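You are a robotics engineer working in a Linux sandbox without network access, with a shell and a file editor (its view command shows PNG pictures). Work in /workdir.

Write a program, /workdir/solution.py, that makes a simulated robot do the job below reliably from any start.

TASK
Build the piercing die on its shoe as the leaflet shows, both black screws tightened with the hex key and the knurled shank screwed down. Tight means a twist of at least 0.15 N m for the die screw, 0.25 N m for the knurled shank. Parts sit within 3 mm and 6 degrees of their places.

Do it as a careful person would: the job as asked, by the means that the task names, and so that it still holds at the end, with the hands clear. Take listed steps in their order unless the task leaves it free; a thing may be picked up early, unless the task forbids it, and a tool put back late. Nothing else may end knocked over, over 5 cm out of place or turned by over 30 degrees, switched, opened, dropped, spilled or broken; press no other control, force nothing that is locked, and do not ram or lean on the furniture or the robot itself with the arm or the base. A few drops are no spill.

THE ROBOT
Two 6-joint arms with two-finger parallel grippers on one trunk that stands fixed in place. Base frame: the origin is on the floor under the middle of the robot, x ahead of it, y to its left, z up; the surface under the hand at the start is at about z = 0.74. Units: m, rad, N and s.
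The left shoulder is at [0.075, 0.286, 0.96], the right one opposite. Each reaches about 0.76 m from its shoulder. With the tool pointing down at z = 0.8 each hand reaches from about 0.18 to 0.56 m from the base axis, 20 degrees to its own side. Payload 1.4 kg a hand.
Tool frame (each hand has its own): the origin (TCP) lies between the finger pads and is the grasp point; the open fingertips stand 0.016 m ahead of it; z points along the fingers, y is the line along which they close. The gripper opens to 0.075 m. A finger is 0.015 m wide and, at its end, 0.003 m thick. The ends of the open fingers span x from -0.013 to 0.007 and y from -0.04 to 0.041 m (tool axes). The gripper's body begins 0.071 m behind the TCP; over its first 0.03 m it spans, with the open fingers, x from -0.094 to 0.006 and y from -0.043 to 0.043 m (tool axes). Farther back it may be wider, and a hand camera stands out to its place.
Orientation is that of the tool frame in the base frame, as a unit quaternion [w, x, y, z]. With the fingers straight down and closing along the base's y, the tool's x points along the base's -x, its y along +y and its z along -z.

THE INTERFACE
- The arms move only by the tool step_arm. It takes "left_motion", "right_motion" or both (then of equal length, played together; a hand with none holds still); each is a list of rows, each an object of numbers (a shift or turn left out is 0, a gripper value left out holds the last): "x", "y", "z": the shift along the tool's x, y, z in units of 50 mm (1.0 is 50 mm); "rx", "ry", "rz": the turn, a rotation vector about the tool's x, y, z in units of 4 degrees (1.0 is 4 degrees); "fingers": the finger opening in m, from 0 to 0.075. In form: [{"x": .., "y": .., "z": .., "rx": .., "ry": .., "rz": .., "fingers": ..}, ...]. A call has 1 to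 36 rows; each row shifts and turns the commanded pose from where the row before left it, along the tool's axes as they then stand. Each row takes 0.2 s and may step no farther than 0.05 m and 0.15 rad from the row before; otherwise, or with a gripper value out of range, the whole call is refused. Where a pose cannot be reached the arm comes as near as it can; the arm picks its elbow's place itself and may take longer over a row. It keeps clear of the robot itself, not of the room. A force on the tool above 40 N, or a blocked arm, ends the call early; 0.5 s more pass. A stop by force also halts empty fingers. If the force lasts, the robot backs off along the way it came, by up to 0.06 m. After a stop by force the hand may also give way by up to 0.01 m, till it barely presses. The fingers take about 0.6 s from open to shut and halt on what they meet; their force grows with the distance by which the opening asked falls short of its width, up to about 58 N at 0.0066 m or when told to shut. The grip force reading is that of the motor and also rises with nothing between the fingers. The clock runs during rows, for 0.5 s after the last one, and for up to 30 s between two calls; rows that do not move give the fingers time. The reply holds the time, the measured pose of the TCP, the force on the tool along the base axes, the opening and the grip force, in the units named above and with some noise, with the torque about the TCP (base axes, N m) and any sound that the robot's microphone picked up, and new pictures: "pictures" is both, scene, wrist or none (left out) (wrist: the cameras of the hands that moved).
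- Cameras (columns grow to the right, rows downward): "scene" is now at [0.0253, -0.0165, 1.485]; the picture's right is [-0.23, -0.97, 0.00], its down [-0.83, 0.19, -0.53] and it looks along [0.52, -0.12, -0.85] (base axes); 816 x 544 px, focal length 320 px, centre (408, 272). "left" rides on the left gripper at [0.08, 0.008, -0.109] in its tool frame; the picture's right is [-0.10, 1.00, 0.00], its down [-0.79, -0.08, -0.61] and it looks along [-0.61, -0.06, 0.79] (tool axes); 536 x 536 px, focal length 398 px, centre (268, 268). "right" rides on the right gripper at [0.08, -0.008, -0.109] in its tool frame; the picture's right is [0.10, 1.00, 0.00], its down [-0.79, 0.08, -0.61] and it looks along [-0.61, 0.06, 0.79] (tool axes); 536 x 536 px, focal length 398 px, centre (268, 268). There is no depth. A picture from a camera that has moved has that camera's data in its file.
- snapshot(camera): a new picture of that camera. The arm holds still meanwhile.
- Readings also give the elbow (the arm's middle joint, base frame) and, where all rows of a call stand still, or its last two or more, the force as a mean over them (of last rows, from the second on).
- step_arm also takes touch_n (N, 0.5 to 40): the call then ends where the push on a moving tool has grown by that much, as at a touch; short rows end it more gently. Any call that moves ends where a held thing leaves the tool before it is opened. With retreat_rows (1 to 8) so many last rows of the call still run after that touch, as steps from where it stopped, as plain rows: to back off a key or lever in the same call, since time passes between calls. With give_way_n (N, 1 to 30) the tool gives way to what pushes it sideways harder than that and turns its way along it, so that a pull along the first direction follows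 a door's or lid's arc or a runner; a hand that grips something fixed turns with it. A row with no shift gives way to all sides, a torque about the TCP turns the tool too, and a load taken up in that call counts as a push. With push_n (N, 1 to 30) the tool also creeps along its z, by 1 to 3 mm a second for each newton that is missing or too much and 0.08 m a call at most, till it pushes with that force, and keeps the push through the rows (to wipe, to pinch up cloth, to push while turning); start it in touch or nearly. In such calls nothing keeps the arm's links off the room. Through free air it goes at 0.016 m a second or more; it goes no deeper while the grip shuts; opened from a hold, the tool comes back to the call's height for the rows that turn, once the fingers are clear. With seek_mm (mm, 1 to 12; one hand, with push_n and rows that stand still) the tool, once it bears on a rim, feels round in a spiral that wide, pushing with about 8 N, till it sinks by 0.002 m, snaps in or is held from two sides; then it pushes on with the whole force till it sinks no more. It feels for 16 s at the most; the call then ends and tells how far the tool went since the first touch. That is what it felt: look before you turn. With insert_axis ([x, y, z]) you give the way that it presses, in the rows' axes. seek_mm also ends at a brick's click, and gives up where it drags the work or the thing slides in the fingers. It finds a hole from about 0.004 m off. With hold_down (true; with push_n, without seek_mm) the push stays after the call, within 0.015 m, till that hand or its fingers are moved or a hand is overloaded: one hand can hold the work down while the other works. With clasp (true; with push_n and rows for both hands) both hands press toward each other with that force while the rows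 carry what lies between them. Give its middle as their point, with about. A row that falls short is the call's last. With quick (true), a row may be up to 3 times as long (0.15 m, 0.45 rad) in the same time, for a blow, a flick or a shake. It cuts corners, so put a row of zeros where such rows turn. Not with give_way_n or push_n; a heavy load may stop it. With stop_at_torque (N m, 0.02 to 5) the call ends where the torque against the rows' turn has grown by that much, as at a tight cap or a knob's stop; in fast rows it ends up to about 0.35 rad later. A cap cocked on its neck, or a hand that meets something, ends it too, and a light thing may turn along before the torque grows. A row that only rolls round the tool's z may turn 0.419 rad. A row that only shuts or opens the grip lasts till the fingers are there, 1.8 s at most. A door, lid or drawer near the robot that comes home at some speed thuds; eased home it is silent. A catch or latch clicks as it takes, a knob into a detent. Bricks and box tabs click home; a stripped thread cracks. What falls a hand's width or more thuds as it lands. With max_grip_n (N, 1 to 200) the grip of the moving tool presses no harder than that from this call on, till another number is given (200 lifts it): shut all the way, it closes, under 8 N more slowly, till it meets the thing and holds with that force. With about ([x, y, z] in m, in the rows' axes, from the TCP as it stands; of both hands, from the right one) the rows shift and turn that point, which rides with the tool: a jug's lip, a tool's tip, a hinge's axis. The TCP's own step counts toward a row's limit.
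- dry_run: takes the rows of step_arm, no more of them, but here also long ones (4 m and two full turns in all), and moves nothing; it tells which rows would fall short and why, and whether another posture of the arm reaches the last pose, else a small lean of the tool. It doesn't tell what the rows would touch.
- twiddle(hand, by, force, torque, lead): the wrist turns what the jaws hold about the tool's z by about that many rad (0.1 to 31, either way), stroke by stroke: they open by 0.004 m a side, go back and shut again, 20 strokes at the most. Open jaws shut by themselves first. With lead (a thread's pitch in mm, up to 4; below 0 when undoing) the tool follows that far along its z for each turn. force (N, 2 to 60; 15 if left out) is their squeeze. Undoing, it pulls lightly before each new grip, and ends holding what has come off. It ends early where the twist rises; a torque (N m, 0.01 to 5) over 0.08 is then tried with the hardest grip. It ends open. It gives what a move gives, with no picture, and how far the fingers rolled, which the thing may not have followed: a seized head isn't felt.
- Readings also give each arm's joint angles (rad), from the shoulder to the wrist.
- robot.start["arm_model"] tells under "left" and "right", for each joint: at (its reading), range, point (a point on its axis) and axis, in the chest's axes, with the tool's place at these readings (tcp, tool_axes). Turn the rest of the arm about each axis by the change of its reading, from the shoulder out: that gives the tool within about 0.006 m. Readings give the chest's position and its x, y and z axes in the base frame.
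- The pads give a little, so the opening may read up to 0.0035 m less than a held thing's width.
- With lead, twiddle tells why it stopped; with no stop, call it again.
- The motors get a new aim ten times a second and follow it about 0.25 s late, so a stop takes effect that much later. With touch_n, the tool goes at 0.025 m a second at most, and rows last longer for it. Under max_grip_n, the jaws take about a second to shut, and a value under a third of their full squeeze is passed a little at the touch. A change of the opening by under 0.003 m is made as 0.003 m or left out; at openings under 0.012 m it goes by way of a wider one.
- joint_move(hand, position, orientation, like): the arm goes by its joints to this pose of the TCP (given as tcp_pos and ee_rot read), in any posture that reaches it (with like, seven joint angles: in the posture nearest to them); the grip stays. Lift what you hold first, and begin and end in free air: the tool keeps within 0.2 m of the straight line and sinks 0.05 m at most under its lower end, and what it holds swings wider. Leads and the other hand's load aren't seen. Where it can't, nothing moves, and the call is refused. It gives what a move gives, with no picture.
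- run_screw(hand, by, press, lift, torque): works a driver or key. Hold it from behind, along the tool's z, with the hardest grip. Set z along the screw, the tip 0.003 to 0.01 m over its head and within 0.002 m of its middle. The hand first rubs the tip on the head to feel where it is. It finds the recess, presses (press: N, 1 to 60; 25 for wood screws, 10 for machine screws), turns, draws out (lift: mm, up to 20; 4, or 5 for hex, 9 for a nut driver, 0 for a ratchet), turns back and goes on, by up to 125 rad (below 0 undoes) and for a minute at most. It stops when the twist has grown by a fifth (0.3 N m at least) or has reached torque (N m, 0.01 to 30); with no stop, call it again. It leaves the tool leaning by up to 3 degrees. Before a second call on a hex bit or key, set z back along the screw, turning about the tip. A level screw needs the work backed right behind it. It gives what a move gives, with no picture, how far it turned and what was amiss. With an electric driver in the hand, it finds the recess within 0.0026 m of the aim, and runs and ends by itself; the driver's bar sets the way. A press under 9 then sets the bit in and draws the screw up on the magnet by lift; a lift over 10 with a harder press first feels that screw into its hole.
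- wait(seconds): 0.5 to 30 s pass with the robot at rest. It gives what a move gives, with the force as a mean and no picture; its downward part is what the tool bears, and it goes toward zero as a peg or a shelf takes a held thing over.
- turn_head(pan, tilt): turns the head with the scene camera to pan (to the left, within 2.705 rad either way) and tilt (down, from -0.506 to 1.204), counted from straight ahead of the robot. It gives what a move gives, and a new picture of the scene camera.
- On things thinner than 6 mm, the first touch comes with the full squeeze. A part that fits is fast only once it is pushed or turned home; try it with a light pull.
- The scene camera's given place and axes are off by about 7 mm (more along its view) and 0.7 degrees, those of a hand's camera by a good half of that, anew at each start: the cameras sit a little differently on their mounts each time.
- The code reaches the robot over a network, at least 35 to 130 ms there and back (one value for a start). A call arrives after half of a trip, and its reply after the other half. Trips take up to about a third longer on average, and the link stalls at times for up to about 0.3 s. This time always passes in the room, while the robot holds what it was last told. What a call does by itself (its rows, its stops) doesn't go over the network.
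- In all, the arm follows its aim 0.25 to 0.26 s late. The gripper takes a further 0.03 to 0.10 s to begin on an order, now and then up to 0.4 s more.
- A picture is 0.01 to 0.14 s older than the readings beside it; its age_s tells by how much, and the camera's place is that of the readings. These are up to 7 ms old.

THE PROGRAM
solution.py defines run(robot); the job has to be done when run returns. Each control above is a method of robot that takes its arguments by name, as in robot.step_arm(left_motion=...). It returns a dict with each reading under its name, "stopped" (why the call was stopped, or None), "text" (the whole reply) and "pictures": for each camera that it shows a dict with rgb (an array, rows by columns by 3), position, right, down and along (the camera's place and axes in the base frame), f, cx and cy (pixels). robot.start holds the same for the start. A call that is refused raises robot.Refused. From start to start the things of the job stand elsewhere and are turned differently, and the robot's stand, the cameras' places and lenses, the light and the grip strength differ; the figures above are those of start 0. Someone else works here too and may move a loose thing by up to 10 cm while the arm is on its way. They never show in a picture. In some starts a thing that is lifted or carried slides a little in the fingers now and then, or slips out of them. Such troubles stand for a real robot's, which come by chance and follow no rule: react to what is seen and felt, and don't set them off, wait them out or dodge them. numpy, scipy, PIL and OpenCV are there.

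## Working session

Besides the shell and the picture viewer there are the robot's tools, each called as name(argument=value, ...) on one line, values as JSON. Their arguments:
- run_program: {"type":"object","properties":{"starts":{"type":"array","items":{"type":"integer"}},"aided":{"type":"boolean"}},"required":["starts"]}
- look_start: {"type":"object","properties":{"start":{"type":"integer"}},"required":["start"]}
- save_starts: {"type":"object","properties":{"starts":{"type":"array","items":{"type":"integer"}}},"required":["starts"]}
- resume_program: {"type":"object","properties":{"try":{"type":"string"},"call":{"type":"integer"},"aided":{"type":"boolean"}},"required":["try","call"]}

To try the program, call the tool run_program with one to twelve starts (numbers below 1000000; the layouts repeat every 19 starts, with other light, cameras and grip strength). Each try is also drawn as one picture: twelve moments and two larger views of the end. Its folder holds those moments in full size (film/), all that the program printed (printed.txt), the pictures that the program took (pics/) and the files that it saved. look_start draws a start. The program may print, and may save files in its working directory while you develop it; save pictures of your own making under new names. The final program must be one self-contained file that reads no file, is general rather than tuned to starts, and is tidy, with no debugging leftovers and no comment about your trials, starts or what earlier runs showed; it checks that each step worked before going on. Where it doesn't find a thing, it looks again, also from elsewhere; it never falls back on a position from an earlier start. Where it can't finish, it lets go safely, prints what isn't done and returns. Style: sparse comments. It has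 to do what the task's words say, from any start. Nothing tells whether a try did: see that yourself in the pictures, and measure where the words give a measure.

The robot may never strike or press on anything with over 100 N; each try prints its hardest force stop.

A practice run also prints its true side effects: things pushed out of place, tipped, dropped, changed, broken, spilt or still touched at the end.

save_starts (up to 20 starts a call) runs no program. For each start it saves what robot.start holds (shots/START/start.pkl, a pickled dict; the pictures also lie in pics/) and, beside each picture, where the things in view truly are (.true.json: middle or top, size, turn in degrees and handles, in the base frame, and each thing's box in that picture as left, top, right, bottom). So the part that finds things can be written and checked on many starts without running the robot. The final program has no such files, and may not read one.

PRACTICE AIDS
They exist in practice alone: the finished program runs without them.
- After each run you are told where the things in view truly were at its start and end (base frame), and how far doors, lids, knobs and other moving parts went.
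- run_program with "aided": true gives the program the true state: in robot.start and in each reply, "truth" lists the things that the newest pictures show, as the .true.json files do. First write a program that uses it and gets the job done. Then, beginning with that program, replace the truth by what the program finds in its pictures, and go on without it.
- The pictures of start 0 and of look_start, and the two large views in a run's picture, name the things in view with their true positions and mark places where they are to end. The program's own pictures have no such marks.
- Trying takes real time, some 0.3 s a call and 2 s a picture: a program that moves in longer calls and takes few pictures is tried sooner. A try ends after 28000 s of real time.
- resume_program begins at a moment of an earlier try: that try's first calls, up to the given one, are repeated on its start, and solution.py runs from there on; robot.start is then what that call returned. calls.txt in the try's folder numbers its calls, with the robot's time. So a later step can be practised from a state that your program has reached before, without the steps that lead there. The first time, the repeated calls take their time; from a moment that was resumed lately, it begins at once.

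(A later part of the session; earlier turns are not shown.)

```bash
cd /workdir && cat src/m4b_calib.py src/m4c_scene.py src/m6_survey.py
```

```text
# ---------------------------------------------------------------- calibration

FINGERTIPS = np.array([(6.0, -39.0, 16.0), (6.0, 39.0, 16.0)])


def find_fingertips(views):
    """Pixels of the open fingertips: the tops of the two shapes that are dark in every view."""
    arm = views[0].arm
    grey = np.percentile([cv2.cvtColor(view.rgb, cv2.COLOR_RGB2GRAY) for view in views], 80, axis=0)
    tips = []
    for column, row in views[0].pixels(apply(inverse(arm.mount), FINGERTIPS)).astype(int):
        patch = cv2.resize(grey[row - 45:row + 60, column - 50:column + 50].astype(np.float32), None, fx=4, fy=4)
        dark = (patch < (np.percentile(patch, 3) + np.median(patch[:120])) / 2).astype(np.uint8)
        _, labels = cv2.connectedComponents(dark)
        if not labels[-1].any():
            return None
        rows, columns = np.nonzero(labels == np.bincount(labels[-1])[1:].argmax() + 1)
        top = rows.min()
        tips.append((column - 50.4 + columns[rows < top + 12].mean() / 4, row - 45.4 + top / 4))
    return np.array(tips)


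class Calibration:
    """Fits the arms' errors and the places of the fixed things to all sightings of them."""

    def __init__(self, arms, fixtures):
        self.arms, self.fixtures = arms, fixtures
        self.sightings, self.tips = [], []
        self.spread = np.r_[ERROR_SPREAD, ERROR_SPREAD, [30, 30, 0.1] * len(fixtures)]
        self.covariance = np.diag(self.spread ** 2)

    def columns(self, arm):
        first = len(ERROR_MEAN) * self.arms.index(arm)
        return slice(first, first + len(ERROR_MEAN))

    def jacobian(self, arm, q, slack, thing, seen):
        camera, by_error = arm.camera_jacobian(q, slack)
        J = np.zeros((6, len(self.spread)))
        J[:, self.columns(arm)] = adjoint(inverse(seen)) @ by_error
        first = 2 * len(ERROR_MEAN) + 3 * self.fixtures.index(thing)
        J[[0, 1, 5], range(first, first + 3)] = -1
        return untwist(inverse(thing.pose) @ camera @ seen), J

    def doubt(self, view, thing):
        """How many pixels the thing may lie from where it is expected."""
        seen = inverse(view.pose) @ thing.pose
        J = self.jacobian(view.arm, view.q, view.slack, thing, seen)[1][:3]
        return int(np.clip(3 * np.sqrt(np.trace(J @ self.covariance @ J.T)) * view.f / norm(seen[:3, 3]) + 4, 5, 60))

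    def gain(self, arm, thing, q, seen, known):
        """What a sighting would teach. The first ones are to be plain and near."""
        distance = norm(seen[:3, 3])
        if known < 2:
            return -abs(distance - 300) - 200 * abs(q[4:]).sum() + 200 * abs(seen[2, 2])
        J = self.jacobian(arm, q, 0, thing, seen)[1] / np.diag(loose(1.0, 0.003))[:, None] * 250 / distance
        return np.linalg.slogdet(np.eye(6) + J @ self.covariance @ J.T)[1]

    def add(self, view, thing, others):
        """Looks for a fixed thing in a view. Returns its pose as that view has it, or None."""
        fit = register(view, thing, others, self.doubt(view, thing))
        note('  sight', view.arm.name, thing.kind, self.doubt(view, thing), fit.count, fit.share, untwist(inverse(thing.pose) @ fit.pose) * [1, 1, 1, 57, 57, 57])  #dbg
        if fit.count < 70 or fit.share < 0.55:
            return None
        seen = inverse(view.pose) @ fit.pose
        unmodelled = adjoint(inverse(seen)) @ loose(0.35, rad(0.08))
        noise = np.linalg.inv(fit.information / 4 + np.diag([1e-3] * 3 + [10] * 3)) + unmodelled @ unmodelled.T
        self.sightings.append((view.arm, view.q, view.slack, thing, seen, np.linalg.inv(noise)))
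        return fit.pose

    def solve(self, rounds=2):
        for _ in range(rounds):
            H = np.diag(self.spread ** -2.0)
            g = np.r_[np.concatenate([arm.error - ERROR_MEAN for arm in self.arms]),
                      np.zeros(3 * len(self.fixtures))] / self.spread ** 2
            self.residuals = []  #dbg
            for index, (*sighting, weight) in enumerate(self.sightings):
                r, J = self.jacobian(*sighting)
                self.residuals.append(np.r_[r * [1, 1, 1, 57, 57, 57], r @ weight @ r])  #dbg
                weight = weight / (1 + r @ weight @ r / (25 if len(self.sightings) > 12 else 2500))
                H += J.T @ weight @ J
                g += J.T @ weight @ r
            for view, pixels in self.tips:
                def miss(change):
                    return (view.pixels(apply(inverse(view.arm.eye @ twist(change)), FINGERTIPS)) - pixels).ravel()
                r = miss(np.zeros(6))
                J = np.zeros((4, len(g)))
                J[:, self.columns(view.arm)][:, CAMERA] = np.array([miss(e * 1e-4) - r for e in np.eye(6)]).T * 1e4
                H += J.T @ J / 0.7 ** 2
                g += J.T @ r / 0.7 ** 2
            self.covariance = np.linalg.inv(H)
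            step = -self.covariance @ g
            for arm in self.arms:
                arm.set_error(arm.error + step[self.columns(arm)])
            for thing, change in zip(self.fixtures, step[2 * len(ERROR_MEAN):].reshape(-1, 3)):
                thing.pose = thing.pose @ flat(*change)


# ---------------------------------------------------------------- the bench as the head sees it

def log_tones(rgb):
    """Logarithms of brightness, of red over blue, and of green over the two."""
    r, g, b = np.moveaxis(np.log(np.asarray(rgb, np.float32) + 6), -1, 0)
    return np.stack([(r + g + b) / 3, r - b, g - (r + b) / 2], -1)


def wood_tone(tones):
    """The commonest tone among those that could be wood."""
    tones = tones[(tones[:, 1] > 0.25) & (tones[:, 2] > -0.1) & (tones[:, 0] > 3.8)]
    if len(tones) < 30:
        return None
    tone = np.median(tones, 0)
    return np.median(tones[abs(tones[:, 1] - tone[1]) <= 0.15], 0)


class Overview:
    """Plan views of the bench, made from a picture of the scene camera."""
    STEP = 3.0

    def __init__(self, view):
        self.view = view
        view.hide(SHAPES['trunk'].solids[0].vertices)
        self.grid = np.moveaxis(np.mgrid[100:1100:self.STEP, -1100:1100:self.STEP], 0, -1)
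        self.wood = wood_tone(self.tones(0, 0)[60:170, 200:530].reshape(-1, 3))

    def tones(self, z, wood):
        shown = self.view.rgb * self.view.free[..., None]
        return log_tones(sample(shown, self.view.project(np.insert(self.grid, 2, z, -1)))) - wood

    def classes(self, z):
        light, warm, green = np.moveaxis(self.tones(z, self.wood), -1, 0)
        plain = (warm < -0.25) & (warm > -1.1) & (abs(green) < 0.2)
        return {'wood': (abs(warm) < 0.22) & (abs(green) < 0.1) & (light > -0.8),
                'grey': plain & (light < 0.35) & (light > -1.3), 'cream': plain & (light > 0.05),
                'red': (green < -0.35) & (warm > 0.4) & (light > -1.1)}

    def match(self, z, colour, inside, around, yaws):
        """Best pose and score of a rectangle (x0, x1, y0, y1) of a colour, with wood in a wider one."""
        classes = self.classes(z)
        size = int(np.hypot(np.abs(around[:2]).max(), np.abs(around[2:]).max()) / self.STEP) + 1
        offsets = np.moveaxis(np.mgrid[-size:size + 1, -size:size + 1], 0, -1) * self.STEP
        best = (None, -1.0)
        for yaw in yaws:
            x, y = np.moveaxis(offsets @ rot_z(yaw)[:2, :2], -1, 0)
            core, rim = ((x >= a) & (x <= b) & (y >= c) & (y <= d) for a, b, c, d in (inside, around))
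            score = np.prod([cv2.filter2D(classes[name].astype(np.float32), -1, mask / mask.sum())
                             for name, mask in ((colour, core), ('wood', rim & ~core))], 0)
            peak = np.unravel_index(score.argmax(), score.shape)
            if score[peak] > best[1]:
                best = (flat(*self.grid[peak], yaw), score[peak])
        note('  overview', colour, best[0][:2, 3], yaw_of(best[0]) * 57.3, best[1])  #dbg
        return best

    def find(self, kind):
        across = rad(np.arange(60, 121, 5))
        if kind == 'leaflet':
            pose, score = self.match(0, 'cream', (0, 12, -210, 210), (-18, 12, -228, 228), rad(np.arange(-24, 25, 2)))
        elif kind == 'key':
            pose, score = self.match(112, 'red', (-40, 40, -9, 9), (-50, 50, -22, 22), across)
        else:
            slab = SHAPES[kind].solids[0]
            a, b, h = slab.half
            pose, score = self.match(2 * h, slab.colour, (-a, a, -b, b), (-a - 25, a + 25, -b - 25, b + 25), across)
        return Thing(kind, pose) if score > 0.3 else None

    def bench(self):
        """Corners of the bench top."""
        wood = cv2.morphologyEx(self.classes(0)['wood'].astype(np.uint8), cv2.MORPH_OPEN, np.ones((5, 5)))
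        _, labels, stats, _ = cv2.connectedComponentsWithStats(wood)
        points = self.grid[labels == stats[1:, cv2.CC_STAT_AREA].argmax() + 1]
        return cv2.boxPoints(cv2.minAreaRect(points.astype(np.float32)))


# ---------------------------------------------------------------- getting to know the bench

class Surveyor(Body):
    """Finds the things on the bench and keeps track of them."""

    @property
    def key(self):
        return next((t for t in self.things if t.kind == 'key'), None)

    def find_fixtures(self):
        for arm in self.arms:
            self.park(arm)
        for pan in (0, -0.35, 0.35, -0.7, 0.7):
            scene = View(self.take(self.robot.turn_head(pan=pan, tilt=1.0))['pictures']['scene'])
            found = [Overview(scene).find(kind) for kind in ('shoe', 'rack', 'key', 'leaflet')]
            if all(found):
                self.scene = scene
                self.shoe, self.rack, _, self.leaflet = found
                self.things += found
                return
        raise Trouble('the shoe, the rack, the key and the leaflet were not all found')

    def calibrate(self):
        fixtures = [self.shoe, self.rack]
        self.calibration = calibration = Calibration(self.arms, fixtures)
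        obstacles = Obstacles(self.things)
        self.views = []
        for arm in self.arms:
            cloud, choices = self.cloud(arm, 75), []
            for thing in fixtures * 2000:
                T = self.aim(arm, apply(thing.pose, UP * 25), *self.random.uniform((230, -100, -30, -30), (520, 100, 45, 30)))
                if T[0, 3] > 200 and arm.margin(T) > 0.1 and self.gap(cloud, T, obstacles, 60) > 25:
                    choices.append((T, thing, arm.joints_for(T), inverse(T @ arm.eye) @ thing.pose))
                    if len(choices) > 100:
                        break
            note(arm.name, 'choices', len(choices))  #dbg
            views, good = [], 0
            while choices and good < 9 and len(views) < 14:
                T, thing, _, _ = choices.pop(np.argmax([calibration.gain(arm, *c[1:], good) for c in choices]))
                if not self.visit(arm, T):
                    continue
                views.append(self.look(arm))
                LOG.append(('cal', arm.name, thing.kind, views[-1].rgb, arm.q, arm.slack, arm.width))  #dbg
                if calibration.add(views[-1], thing, self.others(thing)) is not None:
                    calibration.solve()
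                    good += 1
            if len(views) > 3 and (tips := find_fingertips(views)) is not None:
                calibration.tips.append((views[0], tips))
            self.views += views
            self.park(arm)
        calibration.solve(3)
        for arm in self.arms: e = arm.error; note(arm.name, np.degrees(e[:11]), e[11:14], np.degrees(e[14:16]), e[17:20], np.degrees(e[20:]))  #dbg
        note('resid', np.median(abs(np.array(calibration.residuals)), 0), [np.r_[t.pose[:2, 3], yaw_of(t.pose) * 57.3] for t in fixtures])  #dbg

    def map_bench(self):
        """Sets the scene picture right by the calibrated shoe and rack, and finds the rest of the fixed things."""
        overview = Overview(self.scene)
        seen, true = [], []
        for thing in (self.shoe, self.rack):
            pose = overview.find(thing.kind).pose
            pose = Fit([self.scene], thing, pose, sliding(thing, pose, 4, 0.04), (), (3, 2, 2)).pose
            corners = thing.shape.solids[0].section(thing.shape.solids[0].half[2])
            seen.append(self.scene.project(apply(pose, corners)))
            true.append(apply(thing.pose, corners))
        seen, true, first = np.vstack(seen), np.vstack(true), self.scene.pose
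        spread = np.r_[[15] * 3, [0.03] * 3]

        def misses(x):
            self.scene.pose = first @ twist(x * spread)
            return np.r_[(self.scene.project(true) - seen).ravel() / 1.5, x]

        misses(least_squares(misses, np.zeros(6)).x)
        overview = Overview(self.scene)
        self.bench = overview.bench().astype(float)
        self.bench[self.bench[:, 0] > self.bench[:, 0].mean(), 0] -= 45  # posts stand on its back edge
        for thing in (self.key, self.leaflet):
            thing.pose = (overview.find(thing.kind) or thing).pose
        self.key.pose = flat(*self.key.pose[:2, 3], yaw_of(self.shoe.pose), 6)
        self.stand = Thing('stand', shift(z=-6) @ self.key.pose)
        self.things.append(self.stand)

    def on_bench(self, points, inset):
        outline = self.bench.astype(np.float32)
        return np.array([cv2.pointPolygonTest(outline, (float(p[0]), float(p[1])), True) > inset for p in points])

    def sweep(self, points, times=1.5, arms=None):
        """Takes pictures till each point has been seen some times, from near and from different sides."""
        obstacles = Obstacles(self.others())
        choices, worth, rays = [], [], []
        for arm in arms or self.arms:
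            cloud = self.cloud(arm, 75)
            for point in points[self.random.integers(len(points), size=min(500, 150 + 5 * len(points)))]:
                T = self.aim(arm, point, *self.random.uniform((200, -80, -25, -15), (440, 80, 35, 15)))
                if arm.margin(T) > 0.05 and self.gap(cloud, T, obstacles) > 15:
                    camera = T @ arm.eye
                    local = apply(inverse(camera), points)
                    u, v = (local[:, :2] / np.maximum(local[:, 2:], 1) * 398).T
                    clear = (abs(u) < 235) & (v > -235) & ((v < -75) | (abs(u) < 70) & (v < 100))
                    clear &= ~obstacles.hidden(points, camera[:3, 3])
                    choices.append((arm, T))
                    rays.append(unit(camera[:3, 3] - points))
                    worth.append(clear * np.clip(4 * rays[-1][:, 2] - 1.6, 0, 1)
                                 * np.interp(norm(local, axis=1), (200, 380, 520), (1, 0.8, 0)))
        worth, rays = np.array(worth), np.array(rays)
        need, chosen = np.full(len(points), float(times)), []
        while choices and len(chosen) < 36:
            gains = (worth * np.minimum(need, 1)).sum(1)
            best = gains.argmax()
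            if gains[best] < 0.1 + len(points) / 160:
                break
            chosen.append(choices[best])
            need = np.maximum(need - worth[best], 0)
            worth = worth * np.where(((rays * rays[best]).sum(2) > 0.94) & (worth[best] > 0.3), 0.15, 1)
            worth[best] = 0
        views = []
        for arm, T in sorted(chosen, key=lambda c: (c[0].side, c[0].solve(c[1])[0])):
            if self.visit(arm, T):
                views.append(self.look(arm))
                LOG.append(('pic', arm.name, 'sweep', views[-1].rgb, arm.q, arm.slack, arm.width))  #dbg
        note('sweep', len(points), len(views), (need > 0.5).sum(), (need >= times).sum())  #dbg
        return views

    def locate_key(self):
        around = apply(self.stand.pose, [(x, y, z) for x, z in ((-35, 126), (35, 126), (-40, 20), (40, 20)) for y in (-20, 20)])
        views = self.sweep(around, 2.5)
        others = self.others(self.key, self.stand)
        evidence = [Evidence(view, self.bench, others) for view in views]
        for thing, span in ((self.key, 32), (self.stand, 16)):
            guess = Guess(thing.kind, thing.pose, evidence, others).search(span, rad(8))
            pose = guess.thing.pose
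            fit = Fit(views, thing, pose, sliding(thing, pose, 3, 0.05, 1), others)
            note(thing.kind, guess.quality, guess.cover, fit.share, pose[:3, 3] - thing.pose[:3, 3], fit.pose[:3, 3], yaw_of(fit.pose) * 57.3)  #dbg
            self.stand.pose = flat(*fit.pose[:2, 3], yaw_of(self.shoe.pose))
            thing.pose = fit.pose
            others.append(thing)
        self.home = Seat(self.key.pose, [self.stand], 25)
        for view in views: shot(self, view, 'key', self.key, self.stand, half=200)  #dbg
        return views

    def locate_leaflet(self, views):
        face = LEAN @ shift(z=148.5) @ rot_y(-np.pi / 2)
        card = Thing('card', self.leaflet.pose @ shift(-5) @ face)
        fit = Fit(views, card, card.pose, sliding(card, card.pose, 6, 0.03, 1), self.others(self.leaflet), (10, 6, 4, 2, 2))
        note('leaflet', fit.share, fit.count, fit.moved)  #dbg
        self.leaflet.pose = (fit.pose if fit.share > 0.3 else card.pose) @ inverse(face)

    def fixed(self):
        return [t for t in self.things if t.firm or t.kind == 'key']

    def take_stock(self):
        views = self.locate_key() + self.sweep(self.bench_points())
        for view in self.views:
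            view.update()
        self.locate_leaflet(self.views + views)
        self.identify(self.views + views, np.r_[self.bench.min(0), self.bench.max(0)], (None,))
        for _ in range(2):
            if self.missing():
                self.search(self.shoe.middle, np.inf, 0)
        self.headroom = 0.0

    def missing(self):
        return Counter(PARTS) - Counter(t.kind for t in self.things)

    def identify(self, views, box, supports):
        evidence = [Evidence(view, self.bench, self.things) for view in views]
        self.things += [g.thing for g in recognise(self.missing(), evidence, self.things, box, supports)]

    def search(self, centre, radius, doubt):
        """Looks around a point for the missing parts, and for those that were thought to lie within doubt of it."""
        self.things = [t for t in self.things if t in self.fixed() or norm((t.middle - centre)[:2]) >= doubt]
        supports = [t for t in self.things if t.top and norm((t.middle - centre)[:2]) < radius + 100]
        points = np.vstack([self.bench_points(), *(apply(t.pose, t.shape.skin[-16:] * (0.7, 0.7, 0)) + UP * 35 for t in supports)])
        headroom, self.headroom = self.headroom, max(self.headroom, 75)
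        views = self.sweep(points[norm((points - centre)[:, :2], axis=1) < radius + 30], 2.2)
        self.headroom = headroom
        box = np.r_[np.maximum(self.bench.min(0), centre[:2] - radius - 60), np.minimum(self.bench.max(0), centre[:2] + radius + 60)]
        self.identify(views, box, (None, *supports))

    def find_again(self, thing):
        self.things.remove(thing)
        for radius, doubt in ((130, 130), (300, 130), (np.inf, 0), (np.inf, np.inf)):
            self.search(thing.middle, radius, doubt)
            if not self.missing():
                return

    def bench_points(self):
        """Places on the bench within reach and in front of the leaflet."""
        grid = np.mgrid[150:1000:30, -1100:1100:30, 15:16].reshape(3, -1).T.astype(float)
        reach = np.min([norm(grid[:, :2] - arm.base[:2], axis=1) for arm in self.arms], 0)
        return grid[self.on_bench(grid, 15) & (reach < 700) & (Obstacles(self.things).distance(grid) > 3)]
```

```bash
cd /workdir && cat src/m5_body.py src/m3_things.py
```

```text
# ---------------------------------------------------------------- motion

TRUNK = Obstacles([Thing('trunk', np.eye(4))])


def hand_cloud(side):
    """Spheres (x, y, z, radius) that cover one finger, and the rest of the hand."""
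    finger = []
    for z in (16, 12, 8, 4, 0, -5, -10, -16, -23, -30, -38, -46, -55):
        low, thick = (np.interp(-z, -FINGER[:, 0], FINGER[:, i]) for i in (1, 2))
        for t in np.linspace(0, 1, 4 if z > -12 else 6):
            finger += [(7 + t * (low - 7), y, z, 0) for y in (0, thick * (1 - 0.4 * t))]
    hand = [(x, y, -70, 14) for x in np.linspace(-81, -6, 5) for y in np.linspace(-33, 33, 5)]
    hand += [(-44, 0, z, 33) for z in range(-105, -200, -22)] + [(-44, 0, z, 44) for z in (-175, -225)]
    hand += [(x, 8 * side, -114, 9) for x in range(0, 80, 15)] + [(88, 8 * side, -114, 17)]
    finger, hand = np.array(finger), np.array(hand, float)
    for spheres in (finger, hand):
        spheres[:, 3] += 0.025 * norm(spheres[:, :3] - (0, 0, 10), axis=1)
    return finger, hand


def apart(a, b):
    """The gap between two sets of spheres."""
    return (norm(a[:, None, :3] - b[:, :3], axis=2) - a[:, None, 3] - b[:, 3]).min()


def line(A, B, step=12.0):
    change = untwist(inverse(A) @ B)
    count = int(max(norm(change[:3]), 150 * norm(change[3:])) / step) + 1
    return [A @ twist(change * i / count) for i in range(1, count + 1)]


class Body:
    """Moves the arms to true poses, clear of the known things, and takes pictures."""

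    def __init__(self, robot):
        self.robot = robot
        self.arms = [Arm(name, robot.start) for name in ('left', 'right')]
        self.clouds = {arm: hand_cloud(arm.side) for arm in self.arms}
        self.things = [Thing('trunk', np.eye(4))]
        self.headroom = 150.0
        self.random = np.random.default_rng(0)
        self.holder, self.held, self.grip, self.clamp, self.doubt = None, None, np.eye(4), 0.0, 1.0
        self.calls = 0  #dbg

    def tr(self, *names): return [(t['name'][-5:], np.array(t['centre']) * 1e3 - BENCH, t['yaw'], t['tilt']) for t in getattr(self, 'truth', []) if any(n in t['name'] for n in names)]  #dbg
    def near(self, t): return min([(np.array(x['centre']) * 1e3 - BENCH - t.middle, x['yaw'], x['tilt']) for x in getattr(self, 'truth', []) if KIND.get(x['name']) == t.kind], key=lambda x: norm(x[0]), default='')  #dbg
    def others(self, *things):
        return [t for t in self.things if t not in things and t is not self.held]

    def partner(self, arm):
        return self.arms[arm is self.arms[0]]

    def cloud(self, arm, *openings):
        finger, hand = self.clouds[arm]
        fingers = np.vstack([finger + (0, opening / 2, 0, 0) for opening in openings])
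        return np.vstack([fingers, fingers * (1, -1, 1, 1), hand])

    def gap(self, cloud, T, obstacles, horizon=30.0):
        points = apply(T, cloud[:, :3])
        free = np.minimum(obstacles.distance(points, horizon + 50), points[:, 2] - self.headroom)
        return min((free - cloud[:, 3]).min(), horizon)

    def berth(self, arm, cloud, T):
        """How far a hand may still go toward the trunk, be it truly or by the readings."""
        def gap(pose):
            return (TRUNK.distance(apply(pose, cloud[:, :3]), 99) - cloud[:, 3]).min()

        true = gap(T) - 7
        return true if true > 33 else min(true, gap(arm.chain(arm.joints_for(T))[6]))

    def raised(self, arm, T, z, inward=0):
        """The pose lifted to z, and drawn toward the shoulder or pushed out as far as the reach asks."""
        outward = unit((T[:3, 3] - arm.base) * (1, 1, 0))
        for radial in (0, -10, 10, -20, 20, -35, 35, -50, 50, -75, 75, -100, 100, -140, 140):
            pose = shift(*outward * (radial - inward) + UP * max(z - T[2, 3], 0)) @ T
            if arm.margin(pose) > 0:
                return pose
        return T

    def travel(self, arm, goal, fingers=None):
        arm.astray = np.zeros(3)
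        for _ in range(3):
            path = self.path(arm, arm.pose, goal, fingers or arm.width)
            if not path:
                raise Trouble(f'the {arm.name} hand has no clear path')
            if not self.follow(arm, *path, fingers=fingers):
                return self.anchor(arm)
            self.slide(arm, self.raised(arm, arm.pose, arm.pose[2, 3] + 15, 15))
            self.anchor(arm)
        raise Trouble(f'the {arm.name} arm is blocked')

    def anchor(self, arm):
        """Names the commanded pose outright where the sum of the rows has strayed from it."""
        lag = untwist(inverse(arm.command) @ arm.reading)
        if norm(lag[:3]) > 2.5 or norm(lag[3:]) > 0.017:
            x, y, z, w = Rotation.from_matrix(arm.command[:3, :3]).as_quat().tolist()
            try:
                self.take(self.robot.joint_move(hand=arm.name, position=((arm.command[:3, 3] + BENCH) / 1000).tolist(),
                                                orientation=[w, x, y, z], like=list(self.reply[arm.name + '_joint angles'])))
                if norm(lag[:3]) > 5 or norm((arm.command - arm.reading)[:3, 3]) > 4: note('  lag', arm.name, lag[:3], untwist(inverse(arm.command) @ arm.reading)[:3], self.reply['stopped'])  #dbg
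            except self.robot.Refused:
                note('  REFUSED', arm.name, lag[:3], sys.exc_info()[1])  #dbg
                if norm(lag[:3]) > 8:
                    arm.command = arm.reading
        if norm((arm.command - arm.reading)[:3, 3]) > 18:
            raise Trouble(f'the {arm.name} hand does not get to its place')

    def path(self, arm, start, goal, opening, detours=200):
        """The lowest clear path between two poses and the speeds along it, or None."""
        cloud, other = self.cloud(arm, opening), self.partner(arm)
        if arm is self.holder:
            cloud = np.vstack([cloud, np.insert(apply(self.grip, self.held.shape.skin), 3, 0, 1)])
        load = [Thing(self.held.kind, other.pose @ self.grip)] if self.holder is other else []
        obstacles, neighbour = Obstacles(self.others() + load), other.skeleton(other.pose)

        def room(T):
            return min(self.gap(cloud, T, obstacles, 45), self.berth(arm, cloud, T), apart(arm.skeleton(T), neighbour) / 2)

        def better(best, a, b):
            score, path, gaps = 0, [], []
            for T in map(arm.nearest, line(start, a) + arm.arc(a, b) + line(b, goal)):
                path.append(T)
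                gaps.append(room(T))
                wanted = min(18, *(gap - 1 + 0.3 * norm(T[:2, 3] - p[:2]) for p, gap in ends))
                score = min(score, (gaps[-1] - wanted) / 4 + min(gaps[-1], 3) - min(wanted, 3))
                if score < best[0]:
                    return best
            return score, path, gaps, [a, b]

        ends, best = [(T[:3, 3], room(T)) for T in (start, goal)], (-np.inf,)
        for inward, z in product((0, 80, 160), (0, 60, 90, 120, 150, 180, 220, 260, 310)):
            if best[0] < 0 and not 0 < z < min(start[2, 3], goal[2, 3]):
                best = better(best, *(self.raised(arm, T, z, inward) for T in (start, goal)))
        for i in range(detours):
            if best[0] < -1.5:
                vias, step = best[3][:], self.random.normal(0, (50, 50, 50, 0.15, 0.15, 0.15)) * self.random.uniform(0.3, 2)
                vias[i % 2] = arm.nearest(shift(*step[:3]) @ vias[i % 2] @ twist(step * (0, 0, 0, 1, 1, 1)))
                best = better(best, *vias)
        score, path, gaps, _ = best
        if score < -1.5 and detours: note('  tight path', score, arm.name, start[:3, 3], goal[:3, 3], min(gaps))  #dbg
        if min(gaps) > min(0, ends[0][1], gaps[-1]) - 3 and gaps[-1] > -3:
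            return path, np.clip(np.array(gaps) * 1.1, 12, 45)

    def take(self, reply):
        for arm in self.arms:
            arm.read(reply)
        self.reply = reply
        self.calls += 1  #dbg
        if reply.get('truth'): self.truth = reply['truth']  #dbg
        return reply

    def send(self, arm, commands, fingers=None, **options):
        """Plays commanded poses, one a row. Returns whether it was stopped."""
        for first in range(0, len(commands), 36):
            rows = []
            for T in commands[first:first + 36]:
                step = untwist(inverse(arm.command) @ T) / np.r_[[50] * 3, [rad(4)] * 3]
                rows.append(dict(zip(('x', 'y', 'z', 'rx', 'ry', 'rz'), step.tolist())))
                arm.command = T
            if fingers is not None:
                arm.opening = float(np.clip(fingers, 0, 75))
                rows[0]['fingers'] = arm.opening / 1000
            reply = self.take(self.robot.step_arm(**{arm.name + '_motion': rows}, **options))
            stopped = bool(reply['stopped']) or any('out of reach' in key for key in reply)
            if stopped:
                note('  STOP', arm.name, reply['stopped'], [(k, reply[k]) for k in reply if 'reach' in k], arm.force, arm.width)  #dbg
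                arm.command = arm.reading
                self.take(self.robot.wait(seconds=0.5))
            if arm is self.holder and arm.width < self.clamp - 3:
                self.held.pose = arm.pose @ self.grip
                lost, self.holder, self.held = self.held, None, None
                raise Lost(lost, 'slipped out of the fingers')
            if stopped:
                return True
        return False

    def follow(self, arm, path, speed=45.0, **options):
        """Goes through true poses at speed mm a row."""
        corners = [arm.command] + [arm.chain(arm.joints_for(T))[6] for T in path]
        steps = [untwist(inverse(A) @ B) for A, B in zip(corners, corners[1:])]
        rows = np.cumsum(np.r_[0, np.array([max(norm(s[:3]), 330 * norm(s[3:]), 1e-6) for s in steps]) / speed])
        count = int(rows[-1]) + 1
        commands = []
        for at in np.interp(np.arange(1, count + 1) / count * rows[-1], rows, range(len(corners))):
            i = min(int(at), len(steps) - 1)
            commands.append(corners[i] @ twist(steps[i] * (at - i)))
        return self.send(arm, commands, **options)

    def slide(self, arm, goal, speed=12.0, **options):
        return self.follow(arm, line(arm.pose, goal)[1:-1] + [goal], speed, **options)

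    def stay(self, arm, rows=1, **options):
        return self.send(arm, [arm.command] * rows, **options)

    def look(self, arm):
        """A picture, taken once the arm has come to rest."""
        for _ in range(6):
            before = arm.q
            self.stay(arm)
            if abs(arm.q - before).max() < 0.004:
                break
        if _ > 1: note('  settle', _, arm.force, arm.torque)  #dbg
        reply = self.robot.snapshot(camera=arm.name)
        self.calls += 1; gather(self, reply)  #dbg
        view = View(reply['pictures'][arm.name], arm)
        view.carries = self.held if arm is self.holder else None
        return view

    def park(self, arm):
        self.travel(arm, arm.around(75 * arm.side, 270, 260))

    def use(self, arm):
        """Gets the other arm out of the way."""
        other = self.partner(arm)
        if other is not self.holder and other.q[0] * other.side < rad(70):
            self.park(other)

    def approach(self, arm, goal):
        """Takes an empty hand to a pose if there is a clear path."""
        try:
            self.travel(arm, goal, fingers=75)
        except Trouble:
            return False
        return True

    def visit(self, arm, goal):
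        self.use(arm)
        return self.approach(arm, goal)

    def aim(self, arm, point, distance, turn, tilt, lean=0.0, row=130):
        """Tool pose from which the camera sees the point above the fingertips; angles in degrees."""
        heading = np.arctan2(*(point - arm.base)[1::-1])
        T = pointing(heading + rad(turn), rad(tilt)) @ rot_x(rad(lean))
        target = apply(T @ arm.eye, distance * unit(np.array([0, row - 268, 398.0])))
        return shift(*point - target) @ T


# ---------------------------------------------------------------- things

COLOURS = ['steel', 'polished', 'black', 'brass', 'bronze', 'blue', 'grey', 'bright', 'hole', 'cream', 'red']


def ring(x, y, z, radius, count=24):
    """Points on a level circle and their tangents."""
    a = np.arange(count) * 2 * np.pi / count
    return np.c_[x + radius * np.cos(a), y + radius * np.sin(a), z + 0 * a], np.c_[-np.sin(a), np.cos(a), 0 * a]


def polygon(corners, step):
    """Points along a closed polygon and their tangents."""
    sides = np.roll(corners, -1, 0) - corners
    ends = np.r_[0, np.cumsum(norm(sides, axis=1))]
    count = max(int(ends[-1] / step), 8)
    at = (np.arange(count) + 0.5) * ends[-1] / count
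    i = np.searchsorted(ends, at) - 1
    tangents = unit(sides[i])
    return corners[i] + tangents * (at - ends[i])[:, None], tangents


class Solid:
    """An upright cylinder (one size) or slab with cut corners (two sizes), from z0 to z1."""

    def __init__(self, z0, z1, size, colour, corner=0.0, chamfer=0.6, at=np.eye(4), sides=24):
        self.round = np.isscalar(size)
        self.half = np.r_[np.ones(2) * size, z1 - z0] / 2
        self.pose = at @ shift(z=(z0 + z1) / 2)
        self.colour, self.corner, self.chamfer, self.sides = colour, corner, chamfer, sides
        h = self.half[2]
        self.vertices = np.vstack([self.section(z, inset) for z, inset in
                                   ((-h, chamfer), (chamfer - h, 0), (h - chamfer, 0), (h, chamfer))])

    def section(self, z, inset=0.0):
        a, b = self.half[:2] - inset
        if self.round:
            return apply(self.pose, ring(0, 0, z, a, self.sides)[0])
        c = max(self.corner, 0.1)
        half = np.array([(a, b - c), (a - c, b), (c - a, b), (-a, b - c)])
        return apply(self.pose, np.c_[np.vstack([half, -half]), np.full(8, z)])

    def surface(self, step):
        """Points on the solid, and their normals times the area that each stands for."""
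        a, b, h = self.half
        levels = max(round(2 * h / step), 2)
        points, normals = [], []
        for z in ((np.arange(levels) + 0.5) / levels * 2 - 1) * h:
            around, tangents = polygon(self.section(z), step)
            points.append(around)
            normals.append(np.cross(tangents, self.pose[:3, 2]) * norm(np.diff(around, axis=0), axis=1).max() * 2 * h / levels)
        fine = min(step * 0.7, a / 2.6)
        x, y = np.meshgrid(*(np.arange(0.5 - round(w / fine), round(w / fine)) * w / round(w / fine) for w in (a, b)))
        inside = np.hypot(x, y) < a if self.round else abs(x) + abs(y) < a + b - self.corner
        for s in (-1, 1):
            points.append(apply(self.pose, np.c_[x[inside], y[inside], np.full(inside.sum(), s * h)]))
            normals.append(np.tile(s * self.pose[:3, 2] * 4 * a * b / x.size, (inside.sum(), 1)))
        return np.vstack(points), np.vstack(normals)


class Shape:
    """Solids, and the mouths (x, y, z, radius) of the holes in their top faces."""

    def __init__(self, solids, holes=()):
        self.solids, self.holes = solids, np.reshape(holes, (-1, 4))
        self.vertices = np.vstack([s.vertices for s in solids])
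        self.height = self.vertices[:, 2].max()
        self.radius = norm(self.vertices[:, :2], axis=1).max()
        self.round = all(s.round for s in solids)
        self.skin = np.vstack([polygon(s.section(z), 8 + self.radius / 10)[0] for s in solids
                               for z in np.linspace(-s.half[2], s.half[2], 2 + int(s.half[2] / 8))])
        faces = [s.surface(1.6 + (self.radius + self.height / 4) / 14) for s in solids]
        self.points, self.normals = (np.vstack(column) for column in zip(*faces))
        self.colours = np.repeat([COLOURS.index(s.colour) for s in solids], [len(f[0]) for f in faces])
        for x, y, z, radius in self.holes:
            mouth = (norm(self.points[:, :2] - (x, y), axis=1) < radius) & (self.normals[:, 2] != 0)
            self.colours[mouth] = COLOURS.index('hole')


def turned(*steps, bore=0):
    """A round part from its (length, diameter, colour) steps, foot first."""
    levels = np.cumsum([0] + [step[0] for step in steps])
    solids = [Solid(z0, z1, d, colour) for z0, z1, (_, d, colour) in zip(levels, levels[1:], steps)]
    return Shape(solids, [(0, 0, levels[-1], bore / 2)] if bore else ())


def drilled(size, corner, height, colour, holes, extras=()):
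    return Shape([Solid(0, height, size, colour, corner, 0.3), *extras], [(x, y, height, r) for x, y, r in holes])


def clamps(x, size, height, colour, bolt=(15, 7)):
    return [solid for s in (-1, 1) for solid in (Solid(0, height, size, colour, at=shift(s * x)),
                                                 Solid(height, height + bolt[1], bolt[0], colour, at=shift(s * x)))]


PINS, SCREWS = ((-23, 18), (23, -18)), ((23, 18), (-23, -18))
PILLARS, PUNCHES = ((-58, 0), (58, 0)), ((-12.5, 0), (12.5, 0))
RACK_HOLES = ((-75, 55, 8.4), (-25, 55, 8.4), (25, 55, 5.4), (75, 55, 5.4), (-75, 0, 5.4), (-25, 0, 5.4),
              (25, 0, 4), (75, 0, 4), (-50, -55, 4.4), (0, -55, 8.4), (50, -55, 8.4))
LEAN = shift(z=4) @ rot_y(np.pi / 6)


def holes(places, radius):
    return [(x, y, radius) for x, y in places]


SHAPES = {
    'shoe': drilled((180, 100), 6, 25, 'grey', holes(PILLARS, 9) + holes(PINS, 5.9) + holes(SCREWS, 4.85),
                    clamps(104, (28, 40), 8, 'grey')),
    'rack': drilled((200, 165), 4, 25, 'cream', RACK_HOLES, clamps(111, (22, 22), 5, 'cream')),
    'block': drilled((68, 56), 3, 16, 'grey', holes(PINS, 6.1) + holes(SCREWS, 4.9) + holes(PUNCHES, 9.1)),
    'plate': drilled((160, 50), 5, 18, 'bright', holes(PILLARS, 13.1) + holes(PUNCHES, 6.1) + [(0, 0, 5.1)]),
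    'pin': turned((35, 10, 'steel')),
    'button': turned((16, 16, 'brass'), (9, 19, 'brass'), bore=10.5),
    'screw': turned((21, 8, 'black'), (8, 13, 'black')),
    'pillar': turned((110, 16, 'polished')),
    'spring': turned((50, 32, 'blue'), bore=18),
    'bush': turned((18, 24, 'bronze'), (9, 30, 'bronze'), bore=17),
    'punch': turned((37, 10, 'steel'), (10, 14, 'black')),
    'shank': turned((16, 7, 'black'), (10, 44, 'black'), (37, 20, 'steel')),
    'stand': drilled((50, 55), 4, 25, 'cream', [(0, 0, 4.4)], clamps(35, (16.5, 17), 4, 'cream', (10.5, 5.5))),
    'key': Shape([Solid(0, 100, 6.75, 'black', sides=6), Solid(100, 118, (80, 18), 'red', 3, 2.5)]),
    'leaflet': Shape([Solid(0, 300, (150, 423), 'cream', at=LEAN @ shift(74)), Solid(0, 4, (300, 423), 'cream', at=shift(149))]),
    'card': Shape([Solid(-1, 0, (297, 420), 'cream', chamfer=0)]),
    'die': Shape([Solid(25, 116, (160, 50), 'grey')]),
    'hand': Shape([Solid(-85, -45, (104, 96), 'black', at=shift(-44)), Solid(-215, -85, 80, 'black', at=shift(-44)),
                   Solid(-130, -98, (110, 50), 'black', at=shift(50))]),
    'trunk': Shape([Solid(45, 116, (260, 850), 'grey', at=shift(38)), Solid(110, 800, 110, 'grey'),
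                    *[Solid(110, 260, 120, 'grey', at=shift(60, y)) for y in (-300, 300)]]),
}


PARTS = {'pin': 2, 'block': 1, 'button': 2, 'screw': 2, 'pillar': 2, 'spring': 2, 'plate': 1, 'bush': 2, 'punch': 2,
         'shank': 1, 'key': 1}
REVERSIBLE = ('pin', 'pillar', 'spring')
# How far from upright a part comes to rest on a flat top, in degrees.
RESTS = {'pin': (0, 90), 'block': (0,), 'button': (0, 85, 180), 'screw': (81, 180), 'pillar': (90,),
         'spring': (0, 90), 'plate': (0,), 'bush': (0, 81, 180), 'punch': (0, 87), 'shank': (108,), 'key': (90,)}


def resting(kind, tilt):
    """Pose of a part that rests at the origin."""
    T = (rot_x if kind == 'key' else rot_y)(rad(tilt)) @ shift(z=-SHAPES[kind].height / 2)
    return shift(z=-apply(T, SHAPES[kind].vertices)[:, 2].min()) @ T


class Thing:
    seat = None

    def __init__(self, kind, pose):
        self.kind, self.shape, self.pose = kind, SHAPES[kind], pose
        self.firm = kind not in PARTS

    @property
    def middle(self):
        return apply(self.pose, UP * self.shape.height / 2)

    @property
    def top(self):
        """Height of the level face on which a part may lie, or None."""
        if self.firm and self.kind in ('shoe', 'rack', 'block', 'plate'):
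            return self.pose[2, 3] + self.shape.holes[0, 2]


def whole_hand(arm):
    """A hand with its fingers, as a thing that may be in the way of a view."""
    hand, fingers = Thing('hand', arm.pose), []
    for z, side in product(range(16, -56, -6), (-1, 1)):
        low, thick = (np.interp(5 - z, -FINGER[:, 0], FINGER[:, i]) for i in (1, 2))
        fingers.append(Solid(z - 8, z + 2, (11 - low, thick + 3), 'black',
                             at=shift((7 + low) / 2, side * (arm.width + thick + 1) / 2)))
    hand.shape = Shape(hand.shape.solids + fingers)
    return hand


class Obstacles:
    """Distances to the solids of some things."""

    def __init__(self, things):
        solids = [(t.pose @ s.pose, s) for t in things for s in t.shape.solids]
        self.back = np.array([inverse(T)[:3] for T, _ in solids]).reshape(-1, 3, 4)
        self.half = np.array([s.half for _, s in solids]).reshape(-1, 3, 1)
        self.round = np.array([s.round for _, s in solids], bool)

    def each(self, points, chosen=slice(None)):
        back, half, is_round = self.back[chosen], self.half[chosen], self.round[chosen]
        local = abs(back[:, :, :3] @ points.T + back[:, :, 3:])
        local[is_round, 0] = np.hypot(local[is_round, 0], local[is_round, 1])
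        local[is_round, 1] = 0
        local -= half
        return np.where(local.max(1) > 0, np.sqrt((np.maximum(local, 0) ** 2).sum(1)), local.max(1))

    def distance(self, points, horizon=30.0):
        """Distance of each point to the nearest solid, up to the horizon."""
        centre = points.mean(0)
        near = self.each(centre[None])[:, 0] < norm(points - centre, axis=1).max() + horizon
        return self.each(points, near).min(0, initial=horizon)

    def hidden(self, points, eye):
        """Which points lie behind a solid, seen from the eye."""
        start = self.back[:, :, :3] @ points.T + self.back[:, :, 3:]
        ray = self.back[:, :, :3] @ unit(eye - points).T
        ray[abs(ray) < 1e-9] = 1e-9
        half = self.half - 0.9
        a, b = (-half - start) / ray, (half - start) / ray
        enter, leave = np.minimum(a, b), np.maximum(a, b)
        s, r = start[self.round, :2], ray[self.round, :2]
        square = (r * r).sum(1)
        nearest = -(s * r).sum(1) / square
        room = nearest ** 2 - ((s * s).sum(1) - half[self.round, 0] ** 2) / square
        chord = np.where(room > 0, np.sqrt(abs(room)), -1)
        enter[self.round, 0], leave[self.round, 0] = nearest - chord, nearest + chord
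        return (np.maximum(enter.max(1), 0) < np.minimum(leave.min(1), norm(eye - points, axis=1))).any(0)
```

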